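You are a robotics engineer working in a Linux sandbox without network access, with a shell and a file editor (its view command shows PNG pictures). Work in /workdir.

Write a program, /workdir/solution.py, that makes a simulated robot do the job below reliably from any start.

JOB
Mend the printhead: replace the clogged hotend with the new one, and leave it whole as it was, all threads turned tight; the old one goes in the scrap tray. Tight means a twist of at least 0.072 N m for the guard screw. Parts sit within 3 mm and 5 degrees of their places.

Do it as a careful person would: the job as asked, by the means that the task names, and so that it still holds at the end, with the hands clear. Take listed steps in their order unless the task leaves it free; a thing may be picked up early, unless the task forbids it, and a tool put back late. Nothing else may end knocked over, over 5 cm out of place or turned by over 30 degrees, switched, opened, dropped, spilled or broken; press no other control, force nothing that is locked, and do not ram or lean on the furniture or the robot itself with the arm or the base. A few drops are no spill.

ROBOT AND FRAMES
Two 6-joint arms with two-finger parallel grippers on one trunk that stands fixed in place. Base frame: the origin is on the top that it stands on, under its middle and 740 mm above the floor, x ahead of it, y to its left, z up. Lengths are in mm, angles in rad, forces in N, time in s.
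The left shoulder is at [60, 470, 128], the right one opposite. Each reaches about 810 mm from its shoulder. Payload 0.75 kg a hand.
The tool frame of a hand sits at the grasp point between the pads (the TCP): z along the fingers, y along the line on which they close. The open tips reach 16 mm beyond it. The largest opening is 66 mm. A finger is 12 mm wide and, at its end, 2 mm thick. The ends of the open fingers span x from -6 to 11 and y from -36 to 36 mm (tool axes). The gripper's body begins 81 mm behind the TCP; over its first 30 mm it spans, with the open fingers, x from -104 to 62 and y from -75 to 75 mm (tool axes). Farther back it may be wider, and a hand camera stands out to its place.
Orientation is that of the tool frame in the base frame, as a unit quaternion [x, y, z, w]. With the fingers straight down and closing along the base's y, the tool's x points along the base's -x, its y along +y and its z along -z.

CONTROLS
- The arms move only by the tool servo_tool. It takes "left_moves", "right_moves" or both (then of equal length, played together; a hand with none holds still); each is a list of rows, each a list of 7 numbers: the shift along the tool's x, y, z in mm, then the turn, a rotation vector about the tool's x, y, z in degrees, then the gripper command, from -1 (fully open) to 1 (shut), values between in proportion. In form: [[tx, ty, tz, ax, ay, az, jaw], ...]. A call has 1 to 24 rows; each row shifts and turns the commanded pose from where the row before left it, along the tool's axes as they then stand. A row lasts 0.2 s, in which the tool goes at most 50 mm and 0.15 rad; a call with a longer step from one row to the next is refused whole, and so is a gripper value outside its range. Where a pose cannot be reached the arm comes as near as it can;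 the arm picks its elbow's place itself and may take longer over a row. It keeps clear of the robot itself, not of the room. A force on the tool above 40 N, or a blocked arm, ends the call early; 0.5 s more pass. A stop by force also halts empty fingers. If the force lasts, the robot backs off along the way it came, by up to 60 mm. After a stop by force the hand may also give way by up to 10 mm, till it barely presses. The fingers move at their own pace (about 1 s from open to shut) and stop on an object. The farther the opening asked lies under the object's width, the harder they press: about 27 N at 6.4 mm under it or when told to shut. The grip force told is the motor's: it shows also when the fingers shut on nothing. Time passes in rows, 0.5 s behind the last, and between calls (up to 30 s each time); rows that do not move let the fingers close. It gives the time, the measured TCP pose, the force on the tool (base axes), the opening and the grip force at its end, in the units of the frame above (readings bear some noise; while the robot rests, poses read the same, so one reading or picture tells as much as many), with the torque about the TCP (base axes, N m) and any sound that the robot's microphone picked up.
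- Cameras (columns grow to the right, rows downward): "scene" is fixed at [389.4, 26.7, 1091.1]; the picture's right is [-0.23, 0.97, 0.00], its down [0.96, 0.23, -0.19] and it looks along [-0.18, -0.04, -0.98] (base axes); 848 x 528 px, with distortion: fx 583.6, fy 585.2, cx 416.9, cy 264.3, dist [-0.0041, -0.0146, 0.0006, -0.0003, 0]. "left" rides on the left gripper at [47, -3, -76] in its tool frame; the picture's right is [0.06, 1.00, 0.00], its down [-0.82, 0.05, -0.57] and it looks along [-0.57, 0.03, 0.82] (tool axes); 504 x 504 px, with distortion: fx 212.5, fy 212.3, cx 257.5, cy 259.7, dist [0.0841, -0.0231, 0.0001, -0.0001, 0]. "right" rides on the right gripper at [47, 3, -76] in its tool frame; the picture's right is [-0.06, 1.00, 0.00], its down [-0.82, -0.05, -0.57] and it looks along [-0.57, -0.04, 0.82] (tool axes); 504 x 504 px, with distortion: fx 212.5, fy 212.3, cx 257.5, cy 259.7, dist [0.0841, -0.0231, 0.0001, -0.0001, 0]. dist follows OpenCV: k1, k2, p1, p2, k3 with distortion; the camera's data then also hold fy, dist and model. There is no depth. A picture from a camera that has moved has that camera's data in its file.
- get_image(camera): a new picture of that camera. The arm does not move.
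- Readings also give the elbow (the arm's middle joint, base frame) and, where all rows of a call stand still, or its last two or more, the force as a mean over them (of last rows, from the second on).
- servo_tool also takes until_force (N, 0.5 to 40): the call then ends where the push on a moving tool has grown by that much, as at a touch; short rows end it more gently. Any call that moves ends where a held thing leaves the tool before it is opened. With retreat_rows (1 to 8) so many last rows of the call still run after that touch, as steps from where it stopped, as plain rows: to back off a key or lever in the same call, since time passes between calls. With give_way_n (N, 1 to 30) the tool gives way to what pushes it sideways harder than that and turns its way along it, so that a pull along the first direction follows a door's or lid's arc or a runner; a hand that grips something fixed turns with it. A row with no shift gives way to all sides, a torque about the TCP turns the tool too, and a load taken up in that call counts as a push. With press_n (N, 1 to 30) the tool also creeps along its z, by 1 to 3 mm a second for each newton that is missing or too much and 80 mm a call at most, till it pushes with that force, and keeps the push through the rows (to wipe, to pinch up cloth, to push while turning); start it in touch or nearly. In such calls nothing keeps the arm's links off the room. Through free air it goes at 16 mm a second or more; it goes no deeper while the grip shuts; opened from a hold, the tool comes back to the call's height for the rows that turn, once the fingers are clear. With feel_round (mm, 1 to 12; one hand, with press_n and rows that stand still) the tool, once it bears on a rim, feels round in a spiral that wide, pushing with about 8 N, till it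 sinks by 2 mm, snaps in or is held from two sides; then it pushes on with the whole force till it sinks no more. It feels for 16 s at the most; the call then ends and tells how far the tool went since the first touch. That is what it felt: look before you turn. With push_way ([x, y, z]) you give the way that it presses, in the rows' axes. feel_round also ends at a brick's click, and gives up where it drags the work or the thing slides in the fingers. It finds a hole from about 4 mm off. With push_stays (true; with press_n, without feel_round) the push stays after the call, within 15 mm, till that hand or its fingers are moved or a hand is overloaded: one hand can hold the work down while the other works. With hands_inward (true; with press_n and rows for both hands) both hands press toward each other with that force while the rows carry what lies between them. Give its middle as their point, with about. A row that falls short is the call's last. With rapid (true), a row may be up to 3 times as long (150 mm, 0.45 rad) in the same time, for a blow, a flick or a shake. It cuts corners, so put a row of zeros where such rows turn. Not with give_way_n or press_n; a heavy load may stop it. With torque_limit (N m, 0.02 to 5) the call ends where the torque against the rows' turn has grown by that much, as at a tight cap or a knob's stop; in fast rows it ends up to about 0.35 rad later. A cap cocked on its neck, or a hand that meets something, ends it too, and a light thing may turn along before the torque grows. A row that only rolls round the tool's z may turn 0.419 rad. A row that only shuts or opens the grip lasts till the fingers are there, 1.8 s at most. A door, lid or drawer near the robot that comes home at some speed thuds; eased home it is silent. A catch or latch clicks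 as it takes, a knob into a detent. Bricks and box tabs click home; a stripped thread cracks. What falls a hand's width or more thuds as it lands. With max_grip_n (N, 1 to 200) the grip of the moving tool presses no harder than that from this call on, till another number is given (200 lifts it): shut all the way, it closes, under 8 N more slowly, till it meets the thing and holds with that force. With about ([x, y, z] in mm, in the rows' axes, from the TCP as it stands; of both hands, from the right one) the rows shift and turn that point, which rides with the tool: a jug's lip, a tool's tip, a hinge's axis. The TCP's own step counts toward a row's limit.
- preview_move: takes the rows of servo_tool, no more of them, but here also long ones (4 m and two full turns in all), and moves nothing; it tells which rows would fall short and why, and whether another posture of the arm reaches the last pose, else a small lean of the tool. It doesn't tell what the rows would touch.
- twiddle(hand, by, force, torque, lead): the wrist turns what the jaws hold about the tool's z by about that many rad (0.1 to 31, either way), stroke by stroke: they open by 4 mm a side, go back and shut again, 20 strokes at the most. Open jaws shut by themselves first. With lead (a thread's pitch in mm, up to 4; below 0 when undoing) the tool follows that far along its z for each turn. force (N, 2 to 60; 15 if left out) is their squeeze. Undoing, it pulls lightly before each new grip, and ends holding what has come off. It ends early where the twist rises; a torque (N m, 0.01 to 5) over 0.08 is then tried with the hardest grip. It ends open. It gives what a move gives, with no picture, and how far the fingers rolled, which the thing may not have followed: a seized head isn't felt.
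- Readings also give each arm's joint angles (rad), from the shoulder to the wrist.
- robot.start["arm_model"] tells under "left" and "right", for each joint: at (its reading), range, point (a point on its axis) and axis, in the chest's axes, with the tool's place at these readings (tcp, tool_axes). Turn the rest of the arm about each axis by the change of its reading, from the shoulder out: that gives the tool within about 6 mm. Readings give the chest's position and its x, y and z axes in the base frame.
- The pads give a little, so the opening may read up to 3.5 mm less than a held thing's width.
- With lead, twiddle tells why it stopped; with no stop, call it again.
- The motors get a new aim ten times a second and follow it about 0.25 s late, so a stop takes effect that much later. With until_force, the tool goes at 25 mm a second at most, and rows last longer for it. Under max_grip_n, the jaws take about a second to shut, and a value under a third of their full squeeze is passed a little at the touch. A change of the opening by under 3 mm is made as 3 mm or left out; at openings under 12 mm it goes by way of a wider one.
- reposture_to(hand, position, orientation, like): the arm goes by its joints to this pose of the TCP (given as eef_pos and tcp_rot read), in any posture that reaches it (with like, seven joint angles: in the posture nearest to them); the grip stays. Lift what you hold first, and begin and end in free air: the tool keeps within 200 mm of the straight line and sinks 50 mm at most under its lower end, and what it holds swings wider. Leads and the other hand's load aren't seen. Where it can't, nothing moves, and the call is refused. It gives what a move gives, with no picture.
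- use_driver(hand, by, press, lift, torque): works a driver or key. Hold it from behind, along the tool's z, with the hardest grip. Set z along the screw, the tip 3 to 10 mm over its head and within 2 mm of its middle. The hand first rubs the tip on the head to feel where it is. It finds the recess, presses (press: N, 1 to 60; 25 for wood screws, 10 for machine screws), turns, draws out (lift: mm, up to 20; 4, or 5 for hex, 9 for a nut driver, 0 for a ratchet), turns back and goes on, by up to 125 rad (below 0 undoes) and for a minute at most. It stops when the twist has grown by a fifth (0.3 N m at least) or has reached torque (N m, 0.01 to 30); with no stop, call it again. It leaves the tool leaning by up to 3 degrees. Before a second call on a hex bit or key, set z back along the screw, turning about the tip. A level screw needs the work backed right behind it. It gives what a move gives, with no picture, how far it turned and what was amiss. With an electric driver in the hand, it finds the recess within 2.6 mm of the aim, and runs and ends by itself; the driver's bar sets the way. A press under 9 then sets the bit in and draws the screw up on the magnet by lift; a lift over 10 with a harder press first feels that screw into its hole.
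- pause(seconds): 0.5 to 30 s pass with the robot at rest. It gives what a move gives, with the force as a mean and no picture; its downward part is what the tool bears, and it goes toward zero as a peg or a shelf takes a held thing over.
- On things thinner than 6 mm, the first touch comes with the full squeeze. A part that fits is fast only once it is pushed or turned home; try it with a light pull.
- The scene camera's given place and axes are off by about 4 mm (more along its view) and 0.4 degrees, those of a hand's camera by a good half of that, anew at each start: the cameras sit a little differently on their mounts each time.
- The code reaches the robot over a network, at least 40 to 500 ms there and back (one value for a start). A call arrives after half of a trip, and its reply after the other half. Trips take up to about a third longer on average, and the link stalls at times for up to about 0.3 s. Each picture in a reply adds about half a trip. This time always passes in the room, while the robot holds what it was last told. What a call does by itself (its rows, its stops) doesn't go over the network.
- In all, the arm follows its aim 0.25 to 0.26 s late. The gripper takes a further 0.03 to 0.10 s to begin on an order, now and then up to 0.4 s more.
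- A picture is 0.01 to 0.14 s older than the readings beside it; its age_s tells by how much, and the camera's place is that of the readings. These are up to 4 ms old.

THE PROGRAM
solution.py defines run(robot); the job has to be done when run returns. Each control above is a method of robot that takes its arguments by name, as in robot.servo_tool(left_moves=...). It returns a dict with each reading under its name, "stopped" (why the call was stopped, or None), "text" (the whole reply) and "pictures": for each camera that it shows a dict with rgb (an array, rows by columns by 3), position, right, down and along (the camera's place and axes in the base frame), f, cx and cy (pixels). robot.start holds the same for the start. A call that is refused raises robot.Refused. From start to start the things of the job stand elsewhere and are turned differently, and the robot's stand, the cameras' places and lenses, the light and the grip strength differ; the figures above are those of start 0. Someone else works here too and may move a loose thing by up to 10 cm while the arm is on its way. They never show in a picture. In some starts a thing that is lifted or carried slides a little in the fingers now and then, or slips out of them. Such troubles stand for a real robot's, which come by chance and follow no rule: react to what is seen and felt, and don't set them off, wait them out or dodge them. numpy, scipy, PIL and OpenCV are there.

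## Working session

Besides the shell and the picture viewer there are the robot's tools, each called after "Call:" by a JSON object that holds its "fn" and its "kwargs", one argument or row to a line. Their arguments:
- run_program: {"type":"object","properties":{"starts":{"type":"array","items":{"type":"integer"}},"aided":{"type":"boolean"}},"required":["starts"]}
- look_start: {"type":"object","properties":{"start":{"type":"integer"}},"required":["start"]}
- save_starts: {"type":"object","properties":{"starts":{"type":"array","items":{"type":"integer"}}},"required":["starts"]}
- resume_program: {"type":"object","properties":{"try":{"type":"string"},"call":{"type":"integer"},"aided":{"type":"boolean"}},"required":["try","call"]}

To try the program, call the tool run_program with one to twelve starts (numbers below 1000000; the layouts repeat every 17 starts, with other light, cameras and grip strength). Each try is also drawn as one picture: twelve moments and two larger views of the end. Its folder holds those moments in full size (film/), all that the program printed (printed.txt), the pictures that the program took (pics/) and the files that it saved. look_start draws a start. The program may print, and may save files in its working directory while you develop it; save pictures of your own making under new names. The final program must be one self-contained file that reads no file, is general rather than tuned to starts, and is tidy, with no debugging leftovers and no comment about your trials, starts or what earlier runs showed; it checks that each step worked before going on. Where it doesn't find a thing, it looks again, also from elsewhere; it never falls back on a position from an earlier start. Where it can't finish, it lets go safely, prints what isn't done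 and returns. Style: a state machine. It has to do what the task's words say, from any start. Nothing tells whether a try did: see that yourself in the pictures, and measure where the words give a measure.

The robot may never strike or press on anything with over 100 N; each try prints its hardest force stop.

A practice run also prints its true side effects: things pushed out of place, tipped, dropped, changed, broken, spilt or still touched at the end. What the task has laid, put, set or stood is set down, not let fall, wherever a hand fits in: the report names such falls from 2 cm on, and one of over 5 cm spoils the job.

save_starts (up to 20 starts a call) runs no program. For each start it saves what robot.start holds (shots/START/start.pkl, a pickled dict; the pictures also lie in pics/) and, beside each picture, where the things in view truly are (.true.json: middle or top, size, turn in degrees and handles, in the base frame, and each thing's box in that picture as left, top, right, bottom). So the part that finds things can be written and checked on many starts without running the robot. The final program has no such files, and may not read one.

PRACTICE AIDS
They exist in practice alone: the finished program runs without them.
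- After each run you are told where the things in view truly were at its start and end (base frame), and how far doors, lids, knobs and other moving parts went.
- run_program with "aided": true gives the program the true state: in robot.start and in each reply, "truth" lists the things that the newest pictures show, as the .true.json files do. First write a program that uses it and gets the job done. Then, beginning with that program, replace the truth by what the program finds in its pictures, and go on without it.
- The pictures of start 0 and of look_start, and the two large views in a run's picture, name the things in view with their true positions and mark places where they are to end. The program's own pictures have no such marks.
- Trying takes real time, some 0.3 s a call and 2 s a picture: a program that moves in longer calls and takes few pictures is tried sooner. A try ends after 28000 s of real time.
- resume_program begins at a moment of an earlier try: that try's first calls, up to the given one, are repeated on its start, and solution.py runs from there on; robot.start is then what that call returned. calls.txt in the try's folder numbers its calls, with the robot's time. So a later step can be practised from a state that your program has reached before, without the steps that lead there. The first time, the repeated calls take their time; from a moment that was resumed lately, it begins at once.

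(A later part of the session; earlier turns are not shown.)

```bash
cd /workdir; cat src/40_arm.py
```

```text
# --------------------------------------------------------------------------- the arms

UPPER_ARM, ELBOW_OFFSET, FOREARM, HAND = np.hypot(60, 300), np.arctan2(60, 300), 300.0, 199.8
FULL_OPENING = 66.0
HAND_BALLS = [(0, 0, -96, 35), (45, 0, -90, 28), (-45, 0, -100, 28), (-76, 0, -108, 30), (0, 0, -135, 38), (0, 0, -170, 35)]
JOINT_PLAY = np.array([0.004, 0.0105, 0.008, 0.003, 0.0025, 0.006])
JOINT_STIFFNESS = np.array([240.0, 240.0, 240.0, 75.0, 75.0, 15.0]) * 1000


def jaw_for(opening):
    return float(np.clip(1 - 2 * opening / FULL_OPENING, -1, 1))


def path_between(start, end, step, turn_step=0.11):
    """Evenly spaced poses along the straight way from start to end, end included."""
    turn = turn_of(inverse(start) @ end)
    count = int(max(1, np.ceil(norm(end[:3, 3] - start[:3, 3]) / step), np.ceil(norm(turn) / turn_step)))
    return [pose(start[:3, 3] + (end[:3, 3] - start[:3, 3]) * share, (start @ pose(turn=turn * share))[:3, :3])
            for share in np.arange(1, count + 1) / count]


class Arm:
    """One arm: its kinematics, what its readings are off by, and moves to true poses."""

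    def __init__(self, robot, side):
        self.robot, self.side = robot, side
        model = robot.start["arm_model"][side]
        self.shoulder = np.array(model["point"][1]) + robot.start["chest position"]
        self.sense = np.sign(model["axis"][0][2])
        self.limits = np.delete(model["range"], 2, 0)
        self.note(robot.start)
        self.command = self.read.copy()
        self.jaw = jaw_for(self.opening)
        self.mount = self.given_mount = inverse(self.read) @ Picture(robot.start["pictures"][side]).camera
        self.other = None
        self.errors = np.zeros(12)
        self.stand_doubt = np.array([4, 4, 2, 0.003, 0.003, 0.003])
        self.sightings = []
        self.slack = np.zeros(6)
        self.slack_pose = self.read
        self.weight = 0.0
        self.lag = np.c_[np.zeros(6), JOINT_PLAY]
        self.trim = np.zeros(3)
        self.lag_doubt = np.tile(np.diag([0.004, 0.002]) ** 2, (6, 1, 1))

    # ---- kinematics

    def links(self, q):
        """The elbow's and the wrist's place and the tool's pose at joint angles q."""
        base = spin(Z, self.sense * q[0])[:3, :3]
        elbow = self.shoulder + base @ [np.sin(q[1] + ELBOW_OFFSET), 0, np.cos(q[1] + ELBOW_OFFSET)] * UPPER_ARM
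        forearm = base @ spin(Y, q[1] + q[2])[:3, :3]
        wrist = elbow + forearm[:, 2] * FOREARM
        turn = forearm @ (spin(Z, self.sense * q[3]) @ spin(Y, q[4]) @ spin(Z, self.sense * q[5]))[:3, :3]
        return elbow, wrist, pose(wrist + turn[:, 2] * HAND, turn)

    def forward(self, q):
        return self.links(q)[2]

    def slopes(self, q, point=(0, 0, 0)):
        """How a point of the tool moves with each joint."""
        return np.column_stack([apply(self.forward(q + nudge) - self.forward(q), point) for nudge in np.eye(6) * 1e-4]) * 1e4

    def joints(self, tool):
        """Joint angles for a tool pose, elbow up; stretched out toward it if it is too far."""
        wrist = tool[:3, 3] - tool[:3, 2] * HAND - self.shoulder
        heading = np.arctan2(wrist[1], wrist[0])
        bend = np.arccos(np.clip((wrist @ wrist - UPPER_ARM ** 2 - FOREARM ** 2) / (2 * UPPER_ARM * FOREARM), -1, 1))
        lean = np.arctan2(norm(wrist[:2]), wrist[2]) - np.arctan2(FOREARM * np.sin(bend), UPPER_ARM + FOREARM * np.cos(bend))
        rest = (spin(Z, heading) @ spin(Y, lean + bend))[:3, :3].T @ tool[:3, :3]
        return np.array([self.sense * heading, lean - ELBOW_OFFSET, bend + ELBOW_OFFSET,
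                         self.sense * np.arctan2(rest[1, 2], rest[0, 2]), np.arccos(np.clip(rest[2, 2], -1, 1)),
                         self.sense * np.arctan2(rest[2, 1], -rest[2, 0])])

    def heading(self, point):
        return np.arctan2(point[1] - self.shoulder[1], point[0] - self.shoulder[0])

    def reaches(self, tool):
        """Whether the arm gets to a true pose with room to spare in all joints, and without a straight wrist."""
        q = self.joints(tool)
        read = q - self.errors[:6]
        return bool((read > self.limits[:, 0] + 0.04).all() and (read < self.limits[:, 1] - 0.04).all()
                    and q[2] > ELBOW_OFFSET + 0.42 and q[4] > 0.25 and abs(q[3]) < 1.7)

    def balls(self, q, opening=None):
        """The fingers (ten balls), the hand and the forearm at joint angles q, as rows of x, y, z and radius."""
        half = (self.opening if opening is None else opening) / 2
        pairs = np.array([(2.5, half + 2, 10, 6), (2, half + 6, -8, 12), (0, half + 12, -35, 17), (0, half + 14, -62, 22),
                          (0, 50, -96, 28)])
        hand = np.vstack([pairs, pairs * (1, -1, 1, 1), HAND_BALLS])
        elbow, wrist, tool = self.links(q)
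        return np.vstack([np.c_[apply(tool, hand[:, :3]), hand[:, 3]], np.c_[np.linspace(wrist, elbow, 7), np.full(7, 36)]])

    def trunk_balls(self, q):
        """The arm's foot and its upper arm, likewise."""
        foot = np.c_[self.shoulder - [(0, 0, 75)], [72]]
        return np.vstack([foot, np.c_[np.linspace(self.shoulder, self.links(q)[0], 7), np.full(7, 36)]])

    # ---- from readings to true poses and back

    def note(self, reply):
        """Takes in the readings of a reply. The joints tell the hand's turn more steadily than its quaternion does."""
        self.reply = reply
        self.read = pose(reply[self.side + "_eef_pos"], self.forward(np.delete(reply[self.side + "_joint angles"], 2))[:3, :3])
        self.opening = reply[self.side + "_opening"]
        self.heard = reply.get("heard") or ""

    def modelled(self, read, errors):
        return from_twist(errors[6:]) @ self.forward(self.joints(read) + errors[:6])

    def true(self, read=None):
        """The true pose at a reading: joint and base errors, and near the last sighting what these left over."""
        read = self.read if read is None else read
        apart = twist_of(inverse(self.slack_pose) @ read)
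        nearness = np.exp(-(norm(apart[:3]) / 120) ** 2 - (norm(apart[3:]) / 0.8) ** 2)
        return self.modelled(read, self.errors) @ from_twist(self.slack * nearness)

    @property
    def pose(self):
        return self.true()

    def reading_for(self, target):
        read = target
        for _ in range(5):
            read = read @ inverse(self.true(read)) @ target
        return read

    def sighted(self, tool, covariance):
        """Takes in that the tool was seen to be truly at this pose."""
        whiten = np.linalg.inv(np.linalg.cholesky(covariance + np.diag([0.6] * 3 + [0.003] * 3) ** 2))
        others = [s for s in self.sightings if norm(twist_of(inverse(s[0]) @ self.read) * (1, 1, 1, 100, 100, 100)) > 20]
        self.sightings = others[-24:] + [(self.read, tool, whiten)]
        sigma = np.r_[0.008, 0.012, 0.015, 0.05, 0.05, 0.05, self.stand_doubt]

        def misses(errors):
            return np.concatenate([w @ twist_of(inverse(self.modelled(r, errors)) @ t) for r, t, w in self.sightings]
                                  + [errors / sigma])

        for _ in range(2 if len(self.sightings) < 3 else 1):
            miss = misses(self.errors)
            slopes = np.column_stack([misses(self.errors + nudge) - miss for nudge in np.diag(sigma * 1e-3)]) * 1e3
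            self.errors = self.errors - np.linalg.lstsq(slopes, miss, rcond=None)[0] * sigma
        self.slack = twist_of(inverse(self.modelled(self.read, self.errors)) @ tool)
        self.slack_pose = self.read

    def anchor(self):
        """Moves the frame of the sightings onto the arm's own stand, and gives that change."""
        change = inverse(level(from_twist(self.errors[6:]), 0))
        self.sightings = [(read, change @ tool, whiten) for read, tool, whiten in self.sightings]
        self.errors[6:] = twist_of(change @ from_twist(self.errors[6:]))
        return change

    # ---- the hand's camera

    def picture(self, blank=True):
        picture = Picture(self.robot.get_image(camera=self.side)["pictures"][self.side])
        self.read = picture.camera @ inverse(self.given_mount)
        picture.camera = self.pose @ self.mount
        if blank:
            blank_fingers(picture, self.mount, self.opening)
        return picture

    def facing(self, point, turn, tilt, distance, aside=14):
        """The pose from which the camera sees a point aside of the fingers' way. The angles are in degrees."""
        tool = leaning((0, 0, 0), self.heading(point) + turn * DEG, tilt * DEG)
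        return shift(*(point - apply(tool, self.mount[:3, 3] + distance * spin(Y, -aside * DEG)[:3, 2]))) @ tool

    def calibrate_camera(self):
        """Finds where the camera truly sits on the hand from the outline of the fingers."""
        picture, fingers, given = self.picture(blank=False), finger_shape(self.opening), self.mount

        def mount(x):
            return shift(*x[:3]) @ given @ pose(turn=x[3:])

        steps = np.arange(-8, 8.1, 1)
        places = grid(steps, steps, steps)
        scores = contrast(picture, fingers, [inverse(given) @ shift(*-place) for place in places], 0.9)
        fit = Fit(picture, lambda x: [(fingers, inverse(mount(x)))], [3, 3, 3, 0.003, 0.003, 0.003], (3, 2, 1.5),
                  np.r_[places[scores.argmax()], 0, 0, 0])
        if fit.share[0] > 0.8:
            self.mount = mount(fit.x)
        return fit.share[0] > 0.8

    # ---- moving
    # A joint trails its command by a sag and, with the way that it last turned, by its play: both are learnt.

    def send(self, commands, opening=None, **options):
        """Plays commanded poses, a row each or more where they lie far apart."""
        if opening is not None:
            self.jaw = jaw_for(opening)
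        commands = [part for start, end in zip([self.command] + commands, commands) for part in path_between(start, end, 48, 0.14)]
        for first in range(0, len(commands), 24):
            rows, command = [], self.command
            for following in commands[first:first + 24]:
                step, command = twist_of(inverse(command) @ following), following
                rows.append([*map(float, step[:3]), *map(float, step[3:] / DEG), self.jaw])
            self.note(self.robot.servo_tool(**{self.side + "_moves": rows}, **options))
            self.other.note(self.reply)
            self.command = self.read.copy() if self.reply["stopped"] else command
            if self.reply["stopped"] and "feel_round" not in options:
                raise Trouble(self.reply["stopped"])

    def bend(self, q, weight=None):
        """How far the joints yield to a weight in the hand."""
        return self.slopes(q)[2] * (self.weight if weight is None else weight) / JOINT_STIFFNESS

    def aim(self, q, way=0):
        """The command that brings the joints to q, turning the given ways."""
        return self.forward(q + self.lag[:, 0] + way * self.lag[:, 1] + self.bend(q))

    def follow(self, path, opening=None, touch=False, **options):
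        """Leads the joints through a list of angles. With touch, things may be in the way, and nothing is learnt."""
        at = self.joints(self.read)
        leg, commands = np.zeros(6), []
        for q in path:
            step = np.where(np.abs(q - at) > 0.0012, q - at, 0)
            leg, at = np.where(leg * step < 0, step, leg + step), at + step
            commands.append(self.aim(at, np.sign(leg)))
        self.send(commands, opening, **options)
        if not touch:
            self.learn_lag(np.sign(leg) * (np.abs(leg) > 0.004))

    def move(self, target, step=25.0, **options):
        """Goes straight to a true pose, by so many mm a row."""
        self.follow([self.joints(tool) for tool in path_between(self.read, self.reading_for(target), step)], **options)

    def learn_lag(self, way):
        gap = wrap(self.joints(self.command) - self.joints(self.read)) - self.bend(self.joints(self.read))
        for joint, (lag, doubt) in enumerate(zip(self.lag, self.lag_doubt)):
            shares = np.array([1, way[joint]])
            miss = gap[joint] - lag @ shares
            if not way[joint]:
                miss = np.sign(miss) * max(0, abs(miss) - lag[1] - 0.002)
            if miss:
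                doubt += np.diag([0.0006 ** 2 + (abs(miss) > 0.009) * miss ** 2, 0.0002 ** 2])
                gain = doubt @ shares / (shares @ doubt @ shares + 0.0016 ** 2)
                lag += gain * miss
                doubt -= np.outer(gain, shares @ doubt)
        self.lag[:, 1] = np.clip(self.lag[:, 1], 0.5 * JOINT_PLAY, 1.8 * JOINT_PLAY)
        self.trim = np.zeros(3)

    def approach(self, target, run):
        """Comes to a true pose from the end of run, with a run-up in every joint, so that their friction acts the same each time."""
        wanted = self.reading_for(target)
        goal, above = self.joints(wanted), self.joints(shift(*run) @ wanted)
        along = unit(run) @ self.slopes(goal)
        way = np.sign(np.select([np.abs(above - goal) > 0.002, np.abs(along) > 20], [above - goal, along], (1, 1, 1, -1, 1, 1)))
        back = goal + way * np.maximum(np.abs(above - goal), 0.012)
        self.follow([back, back, (goal + above) / 2, goal], touch=True)

    def settle(self, target, within=0.5, tries=6, point=(0, 0, 0), run=10 * Z):
        """Comes down on a true pose again and again, trimming the aim, till a point of the tool ends where it should."""
        for attempt in range(tries):
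            self.approach(shift(*self.trim) @ target, run)
            miss = apply(target, point) - apply(self.pose, point)
            if norm(miss * (1, 1, 0.5)) < within:
                break
            self.trim = np.clip(self.trim + miss * max(0.45, 0.8 - 0.2 * attempt), -4, 4)

    def nudge(self, *offsets):
        """Shifts the command by each offset in turn, which leaves every joint's friction as it is."""
        self.send([shift(*offset) @ self.command for offset in offsets])

    def feel(self, width, force):
        """Feels round on a rim for the way in, and pushes home."""
        self.send([self.command] * 2, press_n=force, feel_round=width)
        self.command = self.read.copy()

    def press(self, forces):
        """Pushes straight down with one force after the other, and keeps the hand upright and over its place."""
        home = self.read.copy()
        lead = wrap(self.joints(self.command) - self.joints(home))
        give = self.bend(self.joints(home), -1)
        for force in forces:
            goal = self.joints(shift(0, 0, self.read[2, 3] - home[2, 3]) @ home)
            lead += 0.7 * (goal - self.joints(self.read))
            self.send([self.forward(goal + lead + give * force)])
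            yield force

    def ease(self):
        """Takes the push out of the command, so that the hand stays where it is when it lets go."""
        q = self.joints(self.read)
        lead = wrap(self.joints(self.command) - self.joints(self.aim(q)))
        self.send([self.aim(q, np.clip(lead / self.lag[:, 1], -0.8, 0.8))])

    def grip(self, opening, **options):
        self.send([self.command] * 2, opening, **options)
        return self.opening
```

```bash
cd /workdir; cat src/50_bench.py
```

```text
# --------------------------------------------------------------------------- the bench: what is where

MARGIN = 22.0
ON_TABLE = (3, 3, 1.5, 0.01, 0.01, 0.05)
SPOTTED = (8, 8, 2, 0.01, 0.01, 0.12)
IN_HAND = (1.5, 1.5, 1.5, 0.03, 0.03, 0.03)


def apart(these, those):
    """The least gap between two sets of balls."""
    return (np.linalg.norm(these[:, None, :3] - those[:, :3], axis=2) - these[:, 3:] - those[:, 3]).min()


class Thing:
    """A thing, where it is (in the base frame, or on a hand or another thing) and how well that is known."""

    def __init__(self, name, shape, rest=0.0):
        self.name, self.shape, self.rest = name, shape, rest
        self.on = self.place = None
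        self.grip_play = np.ones(6)
        self.loosen(ON_TABLE)

    @property
    def pose(self):
        return self.place if self.on is None else self.on.pose @ self.place

    @property
    def middle(self):
        return apply(self.pose, self.shape.mark)

    @property
    def vague(self):
        """Whether the thing has not been seen from close by where it now is."""
        return self.place is None or self.doubt[0, 0] > 5 ** 2

    def put(self, frame, on=None, doubt=ON_TABLE):
        self.on, self.place = on, frame if on is None else inverse(on.pose) @ frame
        self.loosen(doubt)

    def loosen(self, doubt):
        self.doubt = np.diag(np.square(doubt, dtype=float))

    def rides(self, *carriers):
        return self in carriers or self.on in carriers or (isinstance(self.on, Thing) and self.on.rides(*carriers))


class Room:
    """A map, made from pictures, of how far each spot lies from anything but bare table."""

    CORNER, STEP = np.array([-200.0, -480.0]), 4.0

    def __init__(self, pictures):
        xs, ys = (np.arange(low, high, self.STEP) for low, high in zip(self.CORNER, (500, 480)))
        cells = grid(xs, ys, [0.0]).reshape(len(xs), len(ys), 3)
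        central = (np.abs(cells[..., 0] - 120) < 170) & (np.abs(cells[..., 1]) < 350)
        bare = np.zeros(central.shape, bool)
        for picture in pictures:
            shown = picture.shows(cells) & (apply(inverse(picture.camera), cells)[..., 2] > 30)
            colour = sample(picture.log, picture.pixels(cells)) @ np.transpose([PALE, GREEN, BRIGHT])
            off = np.abs(colour - np.median(colour[shown & central], axis=0))
            bare |= shown & (off < (0.17, 0.07, 0.6)).all(2)
        self.map = cv2.distanceTransform(np.uint8(np.pad(bare[1:-1, 1:-1], 1)), cv2.DIST_L2, 5) * self.STEP

    def __call__(self, points):
        return sample(self.map, ((points[:, :2] - self.CORNER) / self.STEP)[:, ::-1])


class Route:
    """Plans an arm's way between two sets of joint angles. gap(q) tells how much room there is at each."""

    def __init__(self, arm, start, goal, gap):
        self.arm, self.start, self.goal, self.gap = arm, start, goal, gap
        self.ends = [(arm.forward(q), gap(q)) for q in (start, goal)]

    def steps(self, a, b):
        way = norm(self.arm.forward(a)[:3, 3] - self.arm.forward(b)[:3, 3])
        count = int(max(way / 28, np.abs(b - a)[:5].max() / 0.09, abs(b - a)[5] / 0.12)) + 1
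        return list(np.linspace(a, b, count + 1)[1:]) if np.abs(b - a).max() > 1e-4 else []

    def clear(self, q, margin):
        """Whether there is that margin at q; near the ends of the way, about as much as there will do."""
        place = self.arm.forward(q)[:3, 3]
        return self.gap(q) > min(margin, *(gap + margin / 90 * norm(place - tool[:3, 3]) for tool, gap in self.ends)) - 3

    def raised(self, tool, height, inward):
        """Joint angles for a tool pose lifted to a height, and drawn toward the shoulder as far as it needs."""
        pull = unit(np.r_[self.arm.shoulder[:2] - tool[:2, 3], 0])
        places = (shift(*(pull * way + Z * (height - tool[2, 3]))) @ tool for way in range(inward, inward + 200, 20))
        return self.arm.joints(next(filter(self.arm.reaches, places), tool))

    def over_the_top(self, margin):
        """The straight way, or the lowest one that goes up, across and down."""
        top = max(tool[2, 3] for tool, _ in self.ends)
        for rise, inward in ((None, 0), (0, 0), (30, 0), (70, 0), (30, 90), (130, 0), (130, 90), (200, 0), (200, 120)):
            corners = [self.raised(tool, top + rise, inward) for tool, _ in self.ends if rise is not None]
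            stops = [self.start, *corners, self.goal]
            path = [q for a, b in zip(stops, stops[1:]) for q in self.steps(a, b)] or [self.goal]
            if all(self.clear(q, margin) for q in path):
                return path

    def roundabout(self, margin):
        """A way found by growing clear ways from both ends till two meet. The hand tilts little more than at the ends."""
        arm, dice, trees = self.arm, np.random.default_rng(0), ([[self.start]], [[self.goal]])
        most_tilt = max(tilt_of(tool) for tool, _ in self.ends) + 0.3

        def fit(q):
            return arm.reaches(arm.forward(q)) and tilt_of(arm.forward(q)) < most_tilt and self.clear(q, margin)

        def nearest(tree, q):
            return min(tree, key=lambda way: norm((way[-1] - q) * (1, 1, 1, 0.4, 0.4, 0.2)))

        for turn in range(400):
            aim = self.start + (self.goal - self.start) * dice.random() + dice.normal(size=6) * (0.3, 0.4, 0.4, 0.1, 0.3, 0.2)
            way = nearest(trees[turn % 2], aim)
            grown = list(itertools.takewhile(fit, self.steps(way[-1], aim)))
            if grown:
                way = way + grown + grown[-1:]
                trees[turn % 2].append(way)
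                other = nearest(trees[1 - turn % 2], way[-1])
                link = self.steps(way[-1], other[-1])
                if all(map(fit, link)):
                    return (way + link + other[::-1])[::1 - 2 * (turn % 2)]

    def plan(self):
        """A list of joint angles that leads from the start to the goal, or None."""
        ways = (find(margin) for margin in (MARGIN, 9) for find in (self.over_the_top, self.roundabout))
        return next(filter(None, ways), None)


class Bench:
    """Keeps track of the things, looks for them, and leads the arms among them."""

    def __init__(self, robot, arms, nest, things):
        self.robot, self.arms, self.nest, self.all = robot, arms, nest, things
        self.scene_change = np.eye(4)

    @property
    def things(self):
        return [thing for thing in self.all if thing.place is not None]

    # ---- looking

    def scene_picture(self):
        picture = Picture(self.robot.get_image(camera="scene")["pictures"]["scene"])
        picture.camera = self.scene_change @ picture.camera
        return picture

    def observe(self, arm, *subjects, picture=None, hand=(1.2, 0.006)):
        """Fits the subjects, what they carry and, if the printhead is near, the hand's pose to a picture of the hand.

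        Gives for each thing the share of its outline that was where the fit has it.
        """
        picture = picture or arm.picture()
        tool, to_camera = arm.pose, inverse(picture.camera)
        near_nest = norm(picture.camera[:3, 3] - self.nest.middle) < 340 and picture.shows(self.nest.pose[None, :3, 3])[0]
        drawn = [thing for thing in self.things if thing.rides(*subjects, *[self.nest] * int(near_nest))
                 and (thing.shape is not SCREW or thing in subjects)]
        roots = {arm: np.diag(np.repeat(hand, 3))} if near_nest else {}
        roots.update({thing: np.linalg.cholesky(thing.doubt + np.diag([0.08] * 3 + [0.001] * 3) ** 2)
                      for thing in drawn if thing is not self.nest})
        slots = {item: slice(6 * k, 6 * k + 6) for k, item in enumerate(roots)}
        hands = {other: other.pose for other in self.arms}

        def change(item, x):
            return from_twist(roots[item] @ x[slots[item]]) if item in roots else np.eye(4)

        def pose_at(item, x):
            if isinstance(item, Arm):
                return hands[item] @ change(item, x)
            own = item.place @ about(item.shape.mark, change(item, x))
            return own if item.on is None else pose_at(item.on, x) @ own

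        def scene(x):
            view = inverse(pose_at(arm, x) @ arm.mount)
            return [(thing.shape, view @ pose_at(thing, x)) for thing in drawn]

        start = np.zeros(6 * len(roots))
        for item, root in roots.items():
            shape, frame = (PRINTHEAD, self.nest.pose) if item is arm else (item.shape, item.pose)
            width = np.linalg.norm(root * np.array([1, 1, 1, 50, 50, 50])[:, None], 2)
            if width > 2.0:
                view = inverse(pose_at(arm, start) @ arm.mount)

                def frame_at(x):
                    if item is arm:
                        return inverse(tool @ from_twist(root @ x) @ arm.mount) @ frame
                    return view @ frame @ about(shape.mark, from_twist(root @ x))

                start[slots[item]] = scatter(picture, shape, frame_at, width)
        blockers = [(thing.shape, to_camera @ thing.pose) for thing in self.things if thing not in drawn]
        fit = Fit(picture, scene, np.ones(len(start)), (7, 5, 3, 2, 1.5), start, blockers)
        shares = {thing: fit.hits[k] / max(fit.shown[k], 8) for k, thing in enumerate(drawn)}
        if near_nest and shares[self.nest] > 0.45 and fit.hits[drawn.index(self.nest)] > 20:
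            arm.sighted(pose_at(arm, fit.x), roots[arm] @ fit.covariance[:6, :6] @ roots[arm].T)
        for thing in drawn:
            if thing in roots and shares[thing] > 0.45:
                thing.place = thing.place @ about(thing.shape.mark, change(thing, fit.x))
                thing.doubt = roots[thing] @ fit.covariance[slots[thing], slots[thing]] @ roots[thing].T
        return shares

    def spot(self, thing, pictures, span=None, shape=None):
        """Searches pictures for a thing on the table, everywhere or within span of its last place.

        A thing that was seen from close by and is still there keeps its pose.
        """
        region = {} if span is None else {"middle": thing.middle[:2], "span": (span, span)}
        blockers = [(MAST, np.eye(4))] + [(other.shape, other.pose) for other in self.things if not other.rides(thing)]
        found = []
        for picture in pictures:
            found += search(picture, shape or thing.shape, thing.rest, blockers=blockers, **region)
            if any(sure > 0.62 for sure, _ in found):
                break

        def merit(pair):
            return pair[0] - (0 if thing.place is None else 0.03 * abs(wrap(yaw_of(pair[1]) - yaw_of(thing.pose))))

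        found = [pair for pair in found if pair[0] > 0.48]
        if found:
            frame = level(max(found, key=merit)[1], thing.rest)
            if thing.vague or norm(apply(frame, thing.shape.mark) - thing.middle) > 25:
                thing.put(frame, doubt=SPOTTED)
        return bool(found)

    def lookouts(self):
        """Pictures from the scene camera, then from the free hands at one lookout after the other."""
        yield self.scene_picture()
        for radius, turn in ((230, 0), (330, 0.45), (330, -0.4), (230, 0.9)):
            for arm in self.arms:
                if not self.load(arm) and self.travel(arm, self.perch(arm, radius, turn), must=False):
                    yield arm.picture()

    def find(self, thing, **options):
        if not self.spot(thing, self.lookouts(), **options):
            raise Trouble(f"the {thing.name} is not to be seen")

    def sight(self, arm, thing, least=0.5):
        """Brings a thing on the table up to date from where the hand is. Tells whether it was about where it should be."""
        picture, before = arm.picture(), thing.pose
        share = self.observe(arm, thing, picture=picture)[thing]
        if share < 0.7:
            seen = thing.place, thing.doubt
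            thing.loosen(SPOTTED)
            if self.spot(thing, [picture], 140) and self.observe(arm, thing, picture=picture)[thing] > max(share + 0.1, 0.55):
                return False
            thing.place, thing.doubt = seen
            if share < least:
                thing.loosen(SPOTTED)
                raise Trouble(f"the {thing.name} is not where it was")
        return norm(thing.middle - apply(before, thing.shape.mark)) < 8 and abs(wrap(yaw_of(thing.pose) - yaw_of(before))) < 0.12

    def visit(self, thing, **options):
        """Has a close look at a thing on the table, with the nearer of the free hands that get there."""
        for arm in sorted(self.arms, key=lambda arm: norm(arm.shoulder - thing.middle)):
            views = ([arm.facing(thing.middle, turn, tilt, distance)]
                     for distance in (180, 230, 290) for tilt in (10, 30) for turn in (0, 40, -40))
            poses = None if self.load(arm) else self.choose(arm, views, 35, 15, ignore=[arm.other])
            if poses and self.travel(arm, poses[0], FULL_OPENING, must=False):
                return self.sight(arm, thing, **options)

    # ---- moving among the things

    def load(self, arm):
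        return [thing for thing in self.things if thing.rides(arm)]

    def carried(self, arm):
        """Points all over what a hand holds, in the tool's frame."""
        into = inverse(arm.pose)
        return np.vstack([np.zeros((0, 3))] + [apply(into @ thing.pose, thing.shape.points) for thing in self.load(arm)])

    def bulk(self, arm, q, opening=None, carried=None):
        """What a hand holds, the hand and its forearm at joint angles q, as balls."""
        carried = self.carried(arm) if carried is None else carried
        return np.vstack([np.c_[apply(arm.forward(q), carried), np.full(len(carried), 1.0)], arm.balls(q, opening)])

    def clearance(self, arm, ignore=(), opening=None, table=True, laden=True):
        """A function that gives, for joint angles, the least gap between the arm with its load and all else."""
        carried = self.carried(arm) if laden else np.zeros((0, 3))
        obstacles = [(MAST, np.eye(4))] + [(thing.shape, inverse(thing.pose)) for thing in self.things
                                           if not thing.rides(arm, *ignore)]
        other = arm.other
        other_q = other.joints(other.pose)
        others = np.vstack([other.trunk_balls(other_q)] + [other.balls(other_q)] * (other not in ignore))

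        def gap(q):
            balls = self.bulk(arm, q, opening, carried)
            gaps = [(shape.distance(apply(into, balls[:, :3])) - balls[:, 3]).min() for shape, into in obstacles]
            low = balls if table else balls[balls[:, 3] > 20]
            return min(*gaps, apart(balls, others), apart(balls[:-7], arm.trunk_balls(q)), (low[:, 2] - low[:, 3]).min())

        return gap

    def choose(self, arm, options, good=MARGIN, least=4.0, **settings):
        """Of lists of poses, the first that the arm reaches with a good gap, or else the one with the best gap."""
        gap, best = self.clearance(arm, **settings), (least, None)
        for poses in options:
            if all(arm.reaches(tool) for tool in poses):
                room = min(gap(arm.joints(tool)) for tool in poses)
                if room >= good:
                    return poses
                if room > best[0]:
                    best = room, poses
        return best[1]

    def perch(self, arm, radius=230, turn=0.0):
        """A pose high over the arm's own side of the table, from which its camera overlooks the middle."""
        heading = arm.heading((200, 0)) - turn * np.sign(arm.heading((200, 0)))
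        return leaning((*(arm.shoulder[:2] + radius * np.array([np.cos(heading), np.sin(heading)])), 330), heading, 0)

    def travel(self, arm, target, opening=None, must=True, meet=False):
        """Takes the hand to a true pose by a way that keeps clear of everything.

        Unless the two are to meet, the other hand first goes to its perch if it is in the way.
        """
        other = arm.other
        start, goal = arm.joints(arm.pose), arm.joints(target)
        if not meet and other.pose[2, 3] < 320:
            theirs = self.bulk(other, other.joints(other.pose))
            if min(apart(self.bulk(arm, q), theirs) for q in np.linspace(start, goal, 6)[1:]) < MARGIN / 2:
                self.travel(other, self.perch(other), meet=True)
        gap = self.clearance(arm, opening=max(arm.opening, opening or 0))
        path = arm.reaches(target) and (must or gap(goal) >= 10) and Route(arm, start, goal, gap).plan()
        if not path:
            if must:
                raise Trouble(f"the {arm.side} hand has no clear way")
            return False
        offsets = np.linspace(arm.joints(arm.read) - start, arm.joints(arm.reading_for(target)) - goal, len(path) + 1)[1:]
        arm.follow(np.array(path) + offsets, opening)
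        return True
```

```bash
cd /workdir; sed -n 1,450p src/60_job.py
```

```text
# --------------------------------------------------------------------------- the job

STEPS = ("survey", "calibrate", "unscrew", "guard_off", "duct_off", "clamp_off", "old_out", "scrap", "fetch_new", "new_in",
         "clamp_on", "duct_on", "guard_on", "tighten", "finish")
PAD = shift(-3.8, 0, 0)
NECK = (POST_X, 0, 35)
BLOCK_TOP, DRIVER_REST, DRIVER_WIDTH, DRIVER_WEIGHT = 70.0, 6.0, 41.3, 4.5
SEATED = (0.4, 0.4, 0.4, 0.005, 0.005, 0.008)
ASKEW = (4, 4, 4, 0.1, 0.1, 0.1)
JOLTED = (0.8, 0.8, 0.15, 0.002, 0.002, 0.015)
FAINT = 0.25
SHY = (-2.5, 0)
RETRY_OFFSETS = ((0, 0), (0, 0), (0.6, 0), (-0.6, 0), (0, 0.7), (0, -0.7), (1.2, 0), (-1.2, 0))


class Part(Thing):
    """A part of the printhead, and how it is handled.

    foot is its lowest height when seated, pinch where the fingertips take it, width what the jaws then read,
    meets how far above its seat it first touches what guides it, guided from where on it finds its seat by itself,
    and catch where it may catch on the posts.
    """

    def __init__(self, name, shape, foot, pinch, yaw, width, opening, meets, guided, catch=0, leans=(0,)):
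        super().__init__(name, shape, -foot)
        self.width, self.opening, self.meets, self.guided, self.catch = width, opening, meets, guided, catch
        self.lift = 66 - foot + 4 * (shape is GUARD)
        self.grasps = [about(pinch, spin(Y, lean * DEG)) @ downward(pinch, (yaw + turn) * DEG) @ shift(0, 0, -TIP) @ PAD
                       for lean in leans for turn in (0, 180)]


class Screw(Thing):
    def __init__(self, name, side):
        super().__init__(name, SCREW)
        self.seat, self.state, self.height = shift(POST_X, side * POST_Y), "unknown", 0.0

    def stands(self, height, state):
        """Notes how far the screw stands above its tight place in the guard."""
        self.place, self.height, self.state = self.seat @ shift(0, 0, height), height, state
        self.loosen((0.4, 0.4, 0.6, 0.005, 0.005, 0.008))


class Job:
    """The state machine. Each state does one step, checks it, and names the next state."""

    def __init__(self, robot):
        self.robot = robot
        self.arms = [Arm(robot, "left"), Arm(robot, "right")]
        self.near, self.far = self.arms
        self.near.other, self.far.other = self.far, self.near
        self.nest, self.carriage = Thing("printhead", NEST), Thing("carriage", CARRIAGE)
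        self.guard = Part("fan guard", GUARD, 50, (-26, 0, 51), 90, 51, 66, 7, 1.5)
        self.duct = Part("fan duct", DUCT, 10, (-29, 0, 44.4), 90, 44.9, 54, 14, 11, catch=1)
        self.clamp = Part("neck clamp", CLAMP, 29.3, (-7, 0, 35), 90, 12.7, 30, 22, 19, catch=5)
        self.old = Part("clogged hotend", OLD_HOTEND, 12, (-31, 0, 19), 180, 20.8, 38, 7, 4, leans=(-8, 15, -25, 38, -38))
        self.new = Part("new hotend", NEW_HOTEND, 12, (-31, 0, 19), 180, 20.8, 38, 7, 4, leans=(-8, 15, -25, 38, -38))
        self.fan = Thing("small fan", FAN)
        self.screws = [Screw("left guard screw", 1), Screw("right guard screw", -1)]
        self.driver, self.block = Thing("electric driver", DRIVER, DRIVER_REST), Thing("tool block", BLOCK)
        self.tray, self.leaflet = Thing("scrap tray", TRAY), Thing("leaflet", LEAFLET)
        self.driver.width = DRIVER_WIDTH
        self.new.grip_play[3] = 0.1
        self.bench = Bench(robot, self.arms, self.nest, [
            self.nest, self.carriage, self.old, self.new, self.clamp, self.duct, self.fan, self.guard, *self.screws,
            self.driver, self.block, self.tray, self.leaflet])
        self.room = None
        self.bar = self.bar_as_found = self.driver_home = None

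    def run(self, state="survey"):
        failures = dict.fromkeys(STEPS, 0)
        while state != "done":
            following = self.attempt(getattr(self, state))
            failures[state] += following is None or following != "done" and STEPS.index(following) <= STEPS.index(state)
            if failures[state] > 5:
                return self.give_up(state)
            state = following or state
        print("Done: the new hotend is in, the guard screws are tight, and the clogged hotend lies in the scrap tray.")

    # ---- states

    def survey(self):
        """Lifts both hands, and finds the printhead and what stands in the way."""
        for arm in self.arms:
            self.rise(arm)
        self.bench.find(self.nest, shape=PRINTHEAD)
        self.carriage.put(self.nest.pose, self.nest, JOLTED)
        for part in (self.old, self.clamp, self.duct, self.guard):
            part.put(self.nest.pose, self.carriage, SEATED)
        self.fan.put(self.nest.pose, self.duct, SEATED)
        for screw in self.screws:
            screw.put(self.nest.pose @ screw.seat, self.guard, SEATED)
        self.near, self.far = sorted(self.arms, key=lambda arm: norm(arm.shoulder - self.nest.middle))
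        pictures = [self.bench.scene_picture()] + [arm.picture() for arm in self.arms]
        for thing in (self.leaflet, self.block, self.driver, self.tray, self.new):
            self.bench.spot(thing, pictures)
        return "calibrate"

    def calibrate(self):
        """Learns on the printhead what each arm's readings are off by, and then places all things anew."""
        guard = self.guard.middle
        self.near.stand_doubt = np.array([15, 15, 3, 0.003, 0.003, 0.02])
        self.learn_arm(self.near, [[self.near.facing(guard, turn + twist, tilt, distance + more) for more in (0, 40, 90) for twist in (0, -turn / 3)]
                                   for turn, tilt, distance in ((0, 0, 230), (85, 0, 160), (-85, 0, 160), (0, 25, 180))])
        change = self.near.anchor()
        self.bench.scene_change = change @ self.bench.scene_change
        for thing in self.bench.things:
            thing.place = change @ thing.place if thing.on is None else thing.place
        self.near.stand_doubt = self.far.stand_doubt
        self.bench.travel(self.near, self.bench.perch(self.near))
        guard = self.guard.middle
        self.learn_arm(self.far, [[self.far.facing(guard, turn, tilt, distance) for distance in (210, 250, 300, 360) for turn in turns]
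                                  for tilt, turns in ((15, (0, 20, -20)), (38, (0, 15, -15)), (25, (35, -35, 20, -20)))])
        self.look_round()
        return "unscrew"

    def unscrew(self):
        self.work_screws("loose")
        return "guard_off"

    def guard_off(self):
        if self.guard.on is self.carriage:
            self.map_room()
            self.take(self.near, self.guard)
            if not self.draw_off(self.guard):
                for screw in self.screws:
                    screw.state = "unknown"
                return "unscrew"
        self.park(self.guard, self.near)
        return "duct_off"

    def duct_off(self):
        self.remove(self.duct)
        self.park(self.duct, self.near)
        return "clamp_off"

    def clamp_off(self):
        self.remove(self.clamp)
        self.park(self.clamp, self.near)
        return "old_out"

    def old_out(self):
        if self.old.on is self.carriage:
            self.map_room()
        self.remove(self.old, self.old.grasps[:2])
        if self.old.on is self.near:
            self.hand_over(self.old, self.near, self.far, self.old.grasps)
        return "scrap"

    def scrap(self):
        """Sets the clogged hotend down in the tray, and sees that it lies there."""
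        bench, far, old = self.bench, self.far, self.old
        if old.on in (self.carriage, self.near):
            return "old_out"
        if old.on is None and not self.in_tray(old):
            if self.grasp_for(far, old, old.pose, old.grasps) is None:
                self.map_room()
                self.pick_up(self.near, old)
                return "old_out"
            bench.travel(self.near, bench.perch(self.near))
            self.pick_up(far, old)
        if old.on is far:
            self.lay(far, old, self.place_in_tray())
            self.tray.loosen(SPOTTED)
            old.loosen(SPOTTED)
        if self.tray.vague or old.vague:
            bench.visit(self.tray)
            bench.visit(old, least=FAINT)
        if not self.in_tray(old):
            raise Trouble("the clogged hotend does not lie in the tray")
        bench.travel(far, bench.perch(far))
        return "fetch_new"

    def fetch_new(self):
        """Sees to it that the new hotend lies where the near hand can take it the right way round."""
        new, wanted = self.new, self.new.grasps[:1]
        if new.on is None:
            self.bench.visit(new)
            if self.grasp_for(self.near, new, new.pose, wanted, least=9) is None:
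                able = (arm for least in (9, 2) for arm in (self.near, self.far)
                        if self.grasp_for(arm, new, new.pose, new.grasps, least) is not None)
                self.map_room()
                self.pick_up(next(able, self.far), new)
        if new.on in self.arms:
            holder = new.on
            self.hand_over(new, holder, self.near, wanted)
            self.bench.travel(holder, self.bench.perch(holder))
        return "new_in"

    def new_in(self):
        if self.new.on is None and self.grasp_for(self.near, self.new, self.new.pose, self.new.grasps[:1]) is None:
            return "fetch_new"
        self.install(self.new, self.new.grasps[:1])
        return "clamp_on"

    def clamp_on(self):
        self.install(self.clamp)
        return "duct_on"

    def duct_on(self):
        self.install(self.duct)
        return "guard_on"

    def guard_on(self):
        self.install(self.guard)
        self.inspect_screws()
        if max(screw.height for screw in self.screws) > THREAD + 1.7:
            raise Trouble("a screw has not found its post")
        return "tighten"

    def tighten(self):
        self.work_screws("tight")
        return "finish"

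    def finish(self):
        """Takes the hands clear, and has a last look at the printhead and the tray."""
        self.check_seated(self.guard)
        self.look_round()
        self.scrap()
        for arm in self.arms:
            self.bench.travel(arm, self.bench.perch(arm), FULL_OPENING)
        return "done"

    # ---- getting one's bearings

    def rise(self, arm):
        """Lifts the hand out of whatever it is among, leaning the arm back where it is far out, and takes it to its perch."""
        path = [arm.joints(arm.read)]
        while arm.forward(path[-1])[2, 3] < 330:
            _, wrist, tool = arm.links(path[-1])
            far_out = norm((wrist - arm.shoulder)[:2]) > 260
            path.append(path[-1] - (0, 0.04, 0, 0, 0, 0) if far_out else arm.joints(shift(0, 0, 20) @ tool))
        arm.follow(path, FULL_OPENING)
        self.bench.travel(arm, self.bench.perch(arm), FULL_OPENING)

    def learn_arm(self, arm, views):
        """Looks at the printhead from one pose out of each list of views."""
        chosen = [poses[0] for poses in (self.bench.choose(arm, ([view] for view in options), good=45, least=20) for options in views) if poses]
        if not any(self.bench.travel(arm, view) and arm.calibrate_camera() for view in chosen):
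            raise Trouble(f"the {arm.side} camera does not show its fingers")
        for view in chosen:
            self.bench.travel(arm, view)
            doubt = ((14, 0.07), (6, 0.04), (3, 0.015))[min(len(arm.sightings), 2)]
            self.bench.observe(arm, hand=doubt)
        if len(arm.sightings) < 2:
            raise Trouble(f"the {arm.side} camera does not show the printhead")

    def look_round(self, fallen=()):
        """Takes the hands to their perches, and looks again for all that stands loose on the table.

        A part that has fallen over the printhead, and does not show beside it, is looked for on the carriage.
        """
        bench = self.bench
        perched = [arm for arm in (self.far, self.near)
                   if bench.travel(arm, bench.perch(arm), None if bench.load(arm) else FULL_OPENING, must=False)]
        pictures = [arm.picture() for arm in perched if not bench.load(arm)] + [bench.scene_picture()]
        if self.leaflet.place is None:
            bench.spot(self.leaflet, pictures)
        loose = [thing for thing in (self.block, self.driver, self.tray, self.guard, self.duct, self.clamp, self.new, self.old)
                 if thing.on is None]
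        missing = [thing for thing in loose if not bench.spot(thing, pictures, None if thing.place is None else 150)]
        for thing in loose:
            if thing in fallen and (np.abs(apply(inverse(self.nest.pose), thing.middle)[:2]) < (72, 55)).all():
                frame = level(thing.pose, 0) if thing is self.new and thing not in missing else self.carriage.pose
                thing.put(frame, self.carriage, SEATED if thing is self.old else ASKEW)
            elif thing in missing and thing.vague:
                bench.find(thing)

    def map_room(self):
        """Notes where the table is bare."""
        for arm in self.arms:
            self.bench.travel(arm, self.bench.perch(arm), FULL_OPENING)
        self.room = Room([arm.picture() for arm in self.arms] + [self.bench.scene_picture()])

    # ---- taking and laying parts

    def grasp_for(self, arm, part, frame, grasps, least=4):
        """The best of the grasps for a part that lies at frame, or None."""
        ignore = [part, arm.other] + [self.nest] * int(part.on is self.carriage)
        options = ([frame @ grasp, shift(0, 0, 45) @ frame @ grasp] for grasp in grasps)
        poses = self.bench.choose(arm, options, 16, least, ignore=ignore, opening=part.opening, table=False, laden=False)
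        return poses and inverse(frame) @ poses[0]

    def take(self, arm, part, grasps=None):
        """Shuts the fingers on a part, where it sits or lies."""
        bench, seated = self.bench, part.on is self.carriage
        opening = part.opening + 18 * (seated and part in (self.old, self.new))
        grasps = sorted(grasps or part.grasps, key=lambda grasp: (round(1 + grasp[2, 2], 3), abs(arm.joints(part.pose @ grasp)[5]) > 2.2))
        for _ in range(4):
            grasp = self.grasp_for(arm, part, part.pose, grasps)
            if grasp is None:
                raise Trouble(f"the {arm.side} hand cannot get at the {part.name}")
            bench.travel(arm, shift(0, 0, 45) @ part.pose @ grasp, opening)
            if not seated:
                part.doubt = part.doubt + np.diag(ON_TABLE) ** 2
            if seated and self.carriage_lifted(arm):
                self.seat_carriage()
            elif seated or bench.sight(arm, part):
                break
        else:
            raise Trouble(f"the {part.name} does not stay in one place")
        on_ground = 4 * (part is self.guard and not seated)
        for _ in range(3):
            arm.move(shift(0, 0, 17) @ part.pose @ grasp, 14)
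            if not seated:
                part.loosen((1.5, 1.5, 1, 0.006, 0.006, 0.03))
            if bench.observe(arm, part)[part] < 0.45 and not seated:
                raise Trouble(f"the {part.name} is gone from under the hand")
            if not seated:
                part.place[2, 3] = max(part.place[2, 3], part.rest - 1.5)
            arm.settle(shift(0, 0, on_ground) @ part.pose @ grasp, 1.2 if on_ground else 0.7, 5, (0, 0, TIP))
            if on_ground:
                arm.nudge(-2 * Z, -4 * Z)
            if abs(arm.grip(0) - part.width) < 2.5:
                return part.put(part.pose, arm, part.grip_play * IN_HAND)
            arm.grip(opening)
        if not seated:
            part.loosen(SPOTTED)
        raise Trouble(f"the fingers did not shut on the {part.name} as they should")

    def pick_up(self, arm, part, grasps=None):
        self.take(arm, part, grasps)
        arm.move(shift(0, 0, 35) @ arm.pose, 12)
        self.check_hold(arm, part)

    def check_hold(self, arm, thing):
        """Makes sure that a thing is still in the fingers, and sees how it lies there now."""
        if arm.opening < thing.width - 4:
            raise Trouble(f"the {thing.name} has slipped from the fingers")
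        if thing is self.old:
            return
        picture, before, fits = arm.picture(), thing.place, []
        for doubt in (IN_HAND, (5, 5, 5, 0.15, 0.15, 0.15)):
            thing.put(arm.pose @ before, arm, thing.grip_play * doubt)
            share = self.bench.observe(arm, thing, picture=picture)[thing]
            fits.append((share - 0.08 * len(fits), thing.place, thing.doubt))
            if share > 0.7:
                break
        _, thing.place, thing.doubt = max(fits, key=lambda fit: fit[0])

    def raised(self, part):
        """How far a part is above its seat, in line with the posts."""
        return apply(inverse(self.carriage.pose) @ part.pose, NECK)[2] - NECK[2]

    def carriage_lifted(self, arm, *subjects):
        """Tells, by a look, whether the carriage has come up out of its nest."""
        carriage = self.carriage
        carriage.place = level(carriage.place, 0)
        carriage.loosen((0.8, 0.8, 1.5, 0.025, 0.025, 0.015))
        self.bench.observe(arm, *subjects)
        if carriage.place[2, 3] > 1.5 or tilt_of(carriage.place) > 0.025:
            return True
        carriage.place = level(carriage.place, 0)
        carriage.loosen(JOLTED)
        return False

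    def seat_carriage(self):
        """Takes the carriage by its motor, and draws it off the nest's rim so that it sinks back."""
        arm, carriage = self.near, self.carriage
        grasps = [downward((56, 0, 31), yaw) @ shift(0, 0, -TIP) @ PAD for yaw in (0, np.pi)]
        poses = self.bench.choose(arm, ([shift(0, 0, up) @ carriage.pose @ grasp for up in (0, 45)] for grasp in grasps),
                                  ignore=[self.nest], opening=FULL_OPENING, table=False)
        if not poses:
            raise Trouble("the near hand cannot get at the motor")
        grasp = inverse(carriage.pose) @ poses[0]
        self.bench.travel(arm, poses[1], FULL_OPENING)
        if not self.carriage_lifted(arm):
            return
        arm.move(shift(0, 0, 17) @ carriage.pose @ grasp, 14)
        arm.settle(carriage.pose @ grasp, 1.0, 3)
        arm.grip(0)
        held = inverse(carriage.pose) @ arm.pose
        rounds = [shift(radius * np.cos(angle), radius * np.sin(angle), height) for radius, angle, height
                  in zip(np.linspace(4, 0, 17), np.arange(17) * np.pi / 4, np.linspace(7, 0, 17))]
        arm.follow([arm.joints(arm.reading_for(self.nest.pose @ step @ held)) for step in rounds], touch=True)
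        arm.ease()
        arm.grip(FULL_OPENING)
        arm.move(shift(0, 0, 45) @ arm.pose, 12)
        carriage.place = np.eye(4)

    def draw_off(self, part):
        """Lifts a part that the fingers hold off the carriage, swaying it where it catches. If it won't come, lets go."""
        arm, start = self.near, self.near.pose
        posts, axes = apply(self.carriage.pose, (POST_X, 0, 42)), self.carriage.pose[:3, :3]
        height = part.catch + 4.5

        def lag():
            return start[2, 3] + height - arm.pose[2, 3]

        def sway():
            heights = np.minimum(height + np.linspace(-lag(), lag(), 14), height)
            tilts = [3 * DEG * axes @ (np.sin(angle), np.cos(angle), 0) for angle in np.arange(14) * np.pi / 4]
            arm.follow([arm.joints(arm.reading_for(shift(0, 0, up) @ about(posts, pose(turn=tilt)) @ start))
                        for up, tilt in [*zip(heights, tilts), *[(height, 0 * Z)] * 2]], touch=True)

        while height < part.meets + 9:
            if not part.catch or height > part.catch + 5:
                arm.move(shift(0, 0, height) @ start, 2.5, touch=True)
            for _ in range(3):
                if part.catch and lag() > 2.3:
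                    sway()
            if (lag() > 2.3 or height > part.meets + 4) and self.carriage_lifted(arm, part):
                arm.move(shift(0, 0, 1) @ start, 3, touch=True)
                self.let_go(arm, part, self.carriage.pose, self.carriage)
                return False
            height += 2.5 if lag() > 2.3 else 4.5
        arm.move(shift(0, 0, part.lift) @ start, 8)
        self.check_hold(arm, part)
        return True

    def remove(self, part, grasps=None):
        """Takes a part off the carriage, with a fresh grip as often as it binds."""
        for _ in range(6):
            if part.on is not self.carriage:
                return
            self.take(self.near, part, grasps)
            self.draw_off(part)
        if part.on is self.carriage:
            raise Trouble(f"the {part.name} does not come off")

    def let_go(self, arm, part, frame, on=None):
        arm.ease()
        arm.grip(part.opening)
        part.put(frame, on, SEATED if on is self.carriage else ON_TABLE)
        arm.move(shift(0, 0, 45) @ arm.pose, 12)

    def lay(self, arm, part, frame):
        """Sets a part down at a level pose, feeling for the ground."""
        def aim(height):
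            return shift(0, 0, height) @ frame @ inverse(part.place)

        self.bench.travel(arm, aim(45))
        self.check_hold(arm, part)
        arm.move(aim(7), 13)
        for height in (-1, -3.5, -6):
            before = arm.pose[2, 3]
            arm.move(aim(height), 2.5, touch=True)
            if arm.pose[2, 3] - aim(height)[2, 3] > 1.8 or before - arm.pose[2, 3] < 0.7:
                break
        if arm.pose[2, 3] - aim(0)[2, 3] > 8:
            raise Trouble(f"something is in the way under the {part.name}")
        self.let_go(arm, part, level(part.pose, frame[2, 3]))

    def free_spot(self, arm, part, towards, yaws, suits=lambda frame: True):
        """A place on the bare table, as near to a point as may be, for the part that a hand holds."""
        fingers = np.array([(0, side * (part.opening / 2 + 8), TIP) for side in (1, -1)])
        footprint = np.vstack([part.shape.points, apply(inverse(part.place), fingers)])
        waiting = [thing.middle[:2] for thing in (self.new, self.old) if thing.on is None]
        cells = grid(np.arange(-150, 450, 15), np.arange(-420, 421, 15))
```

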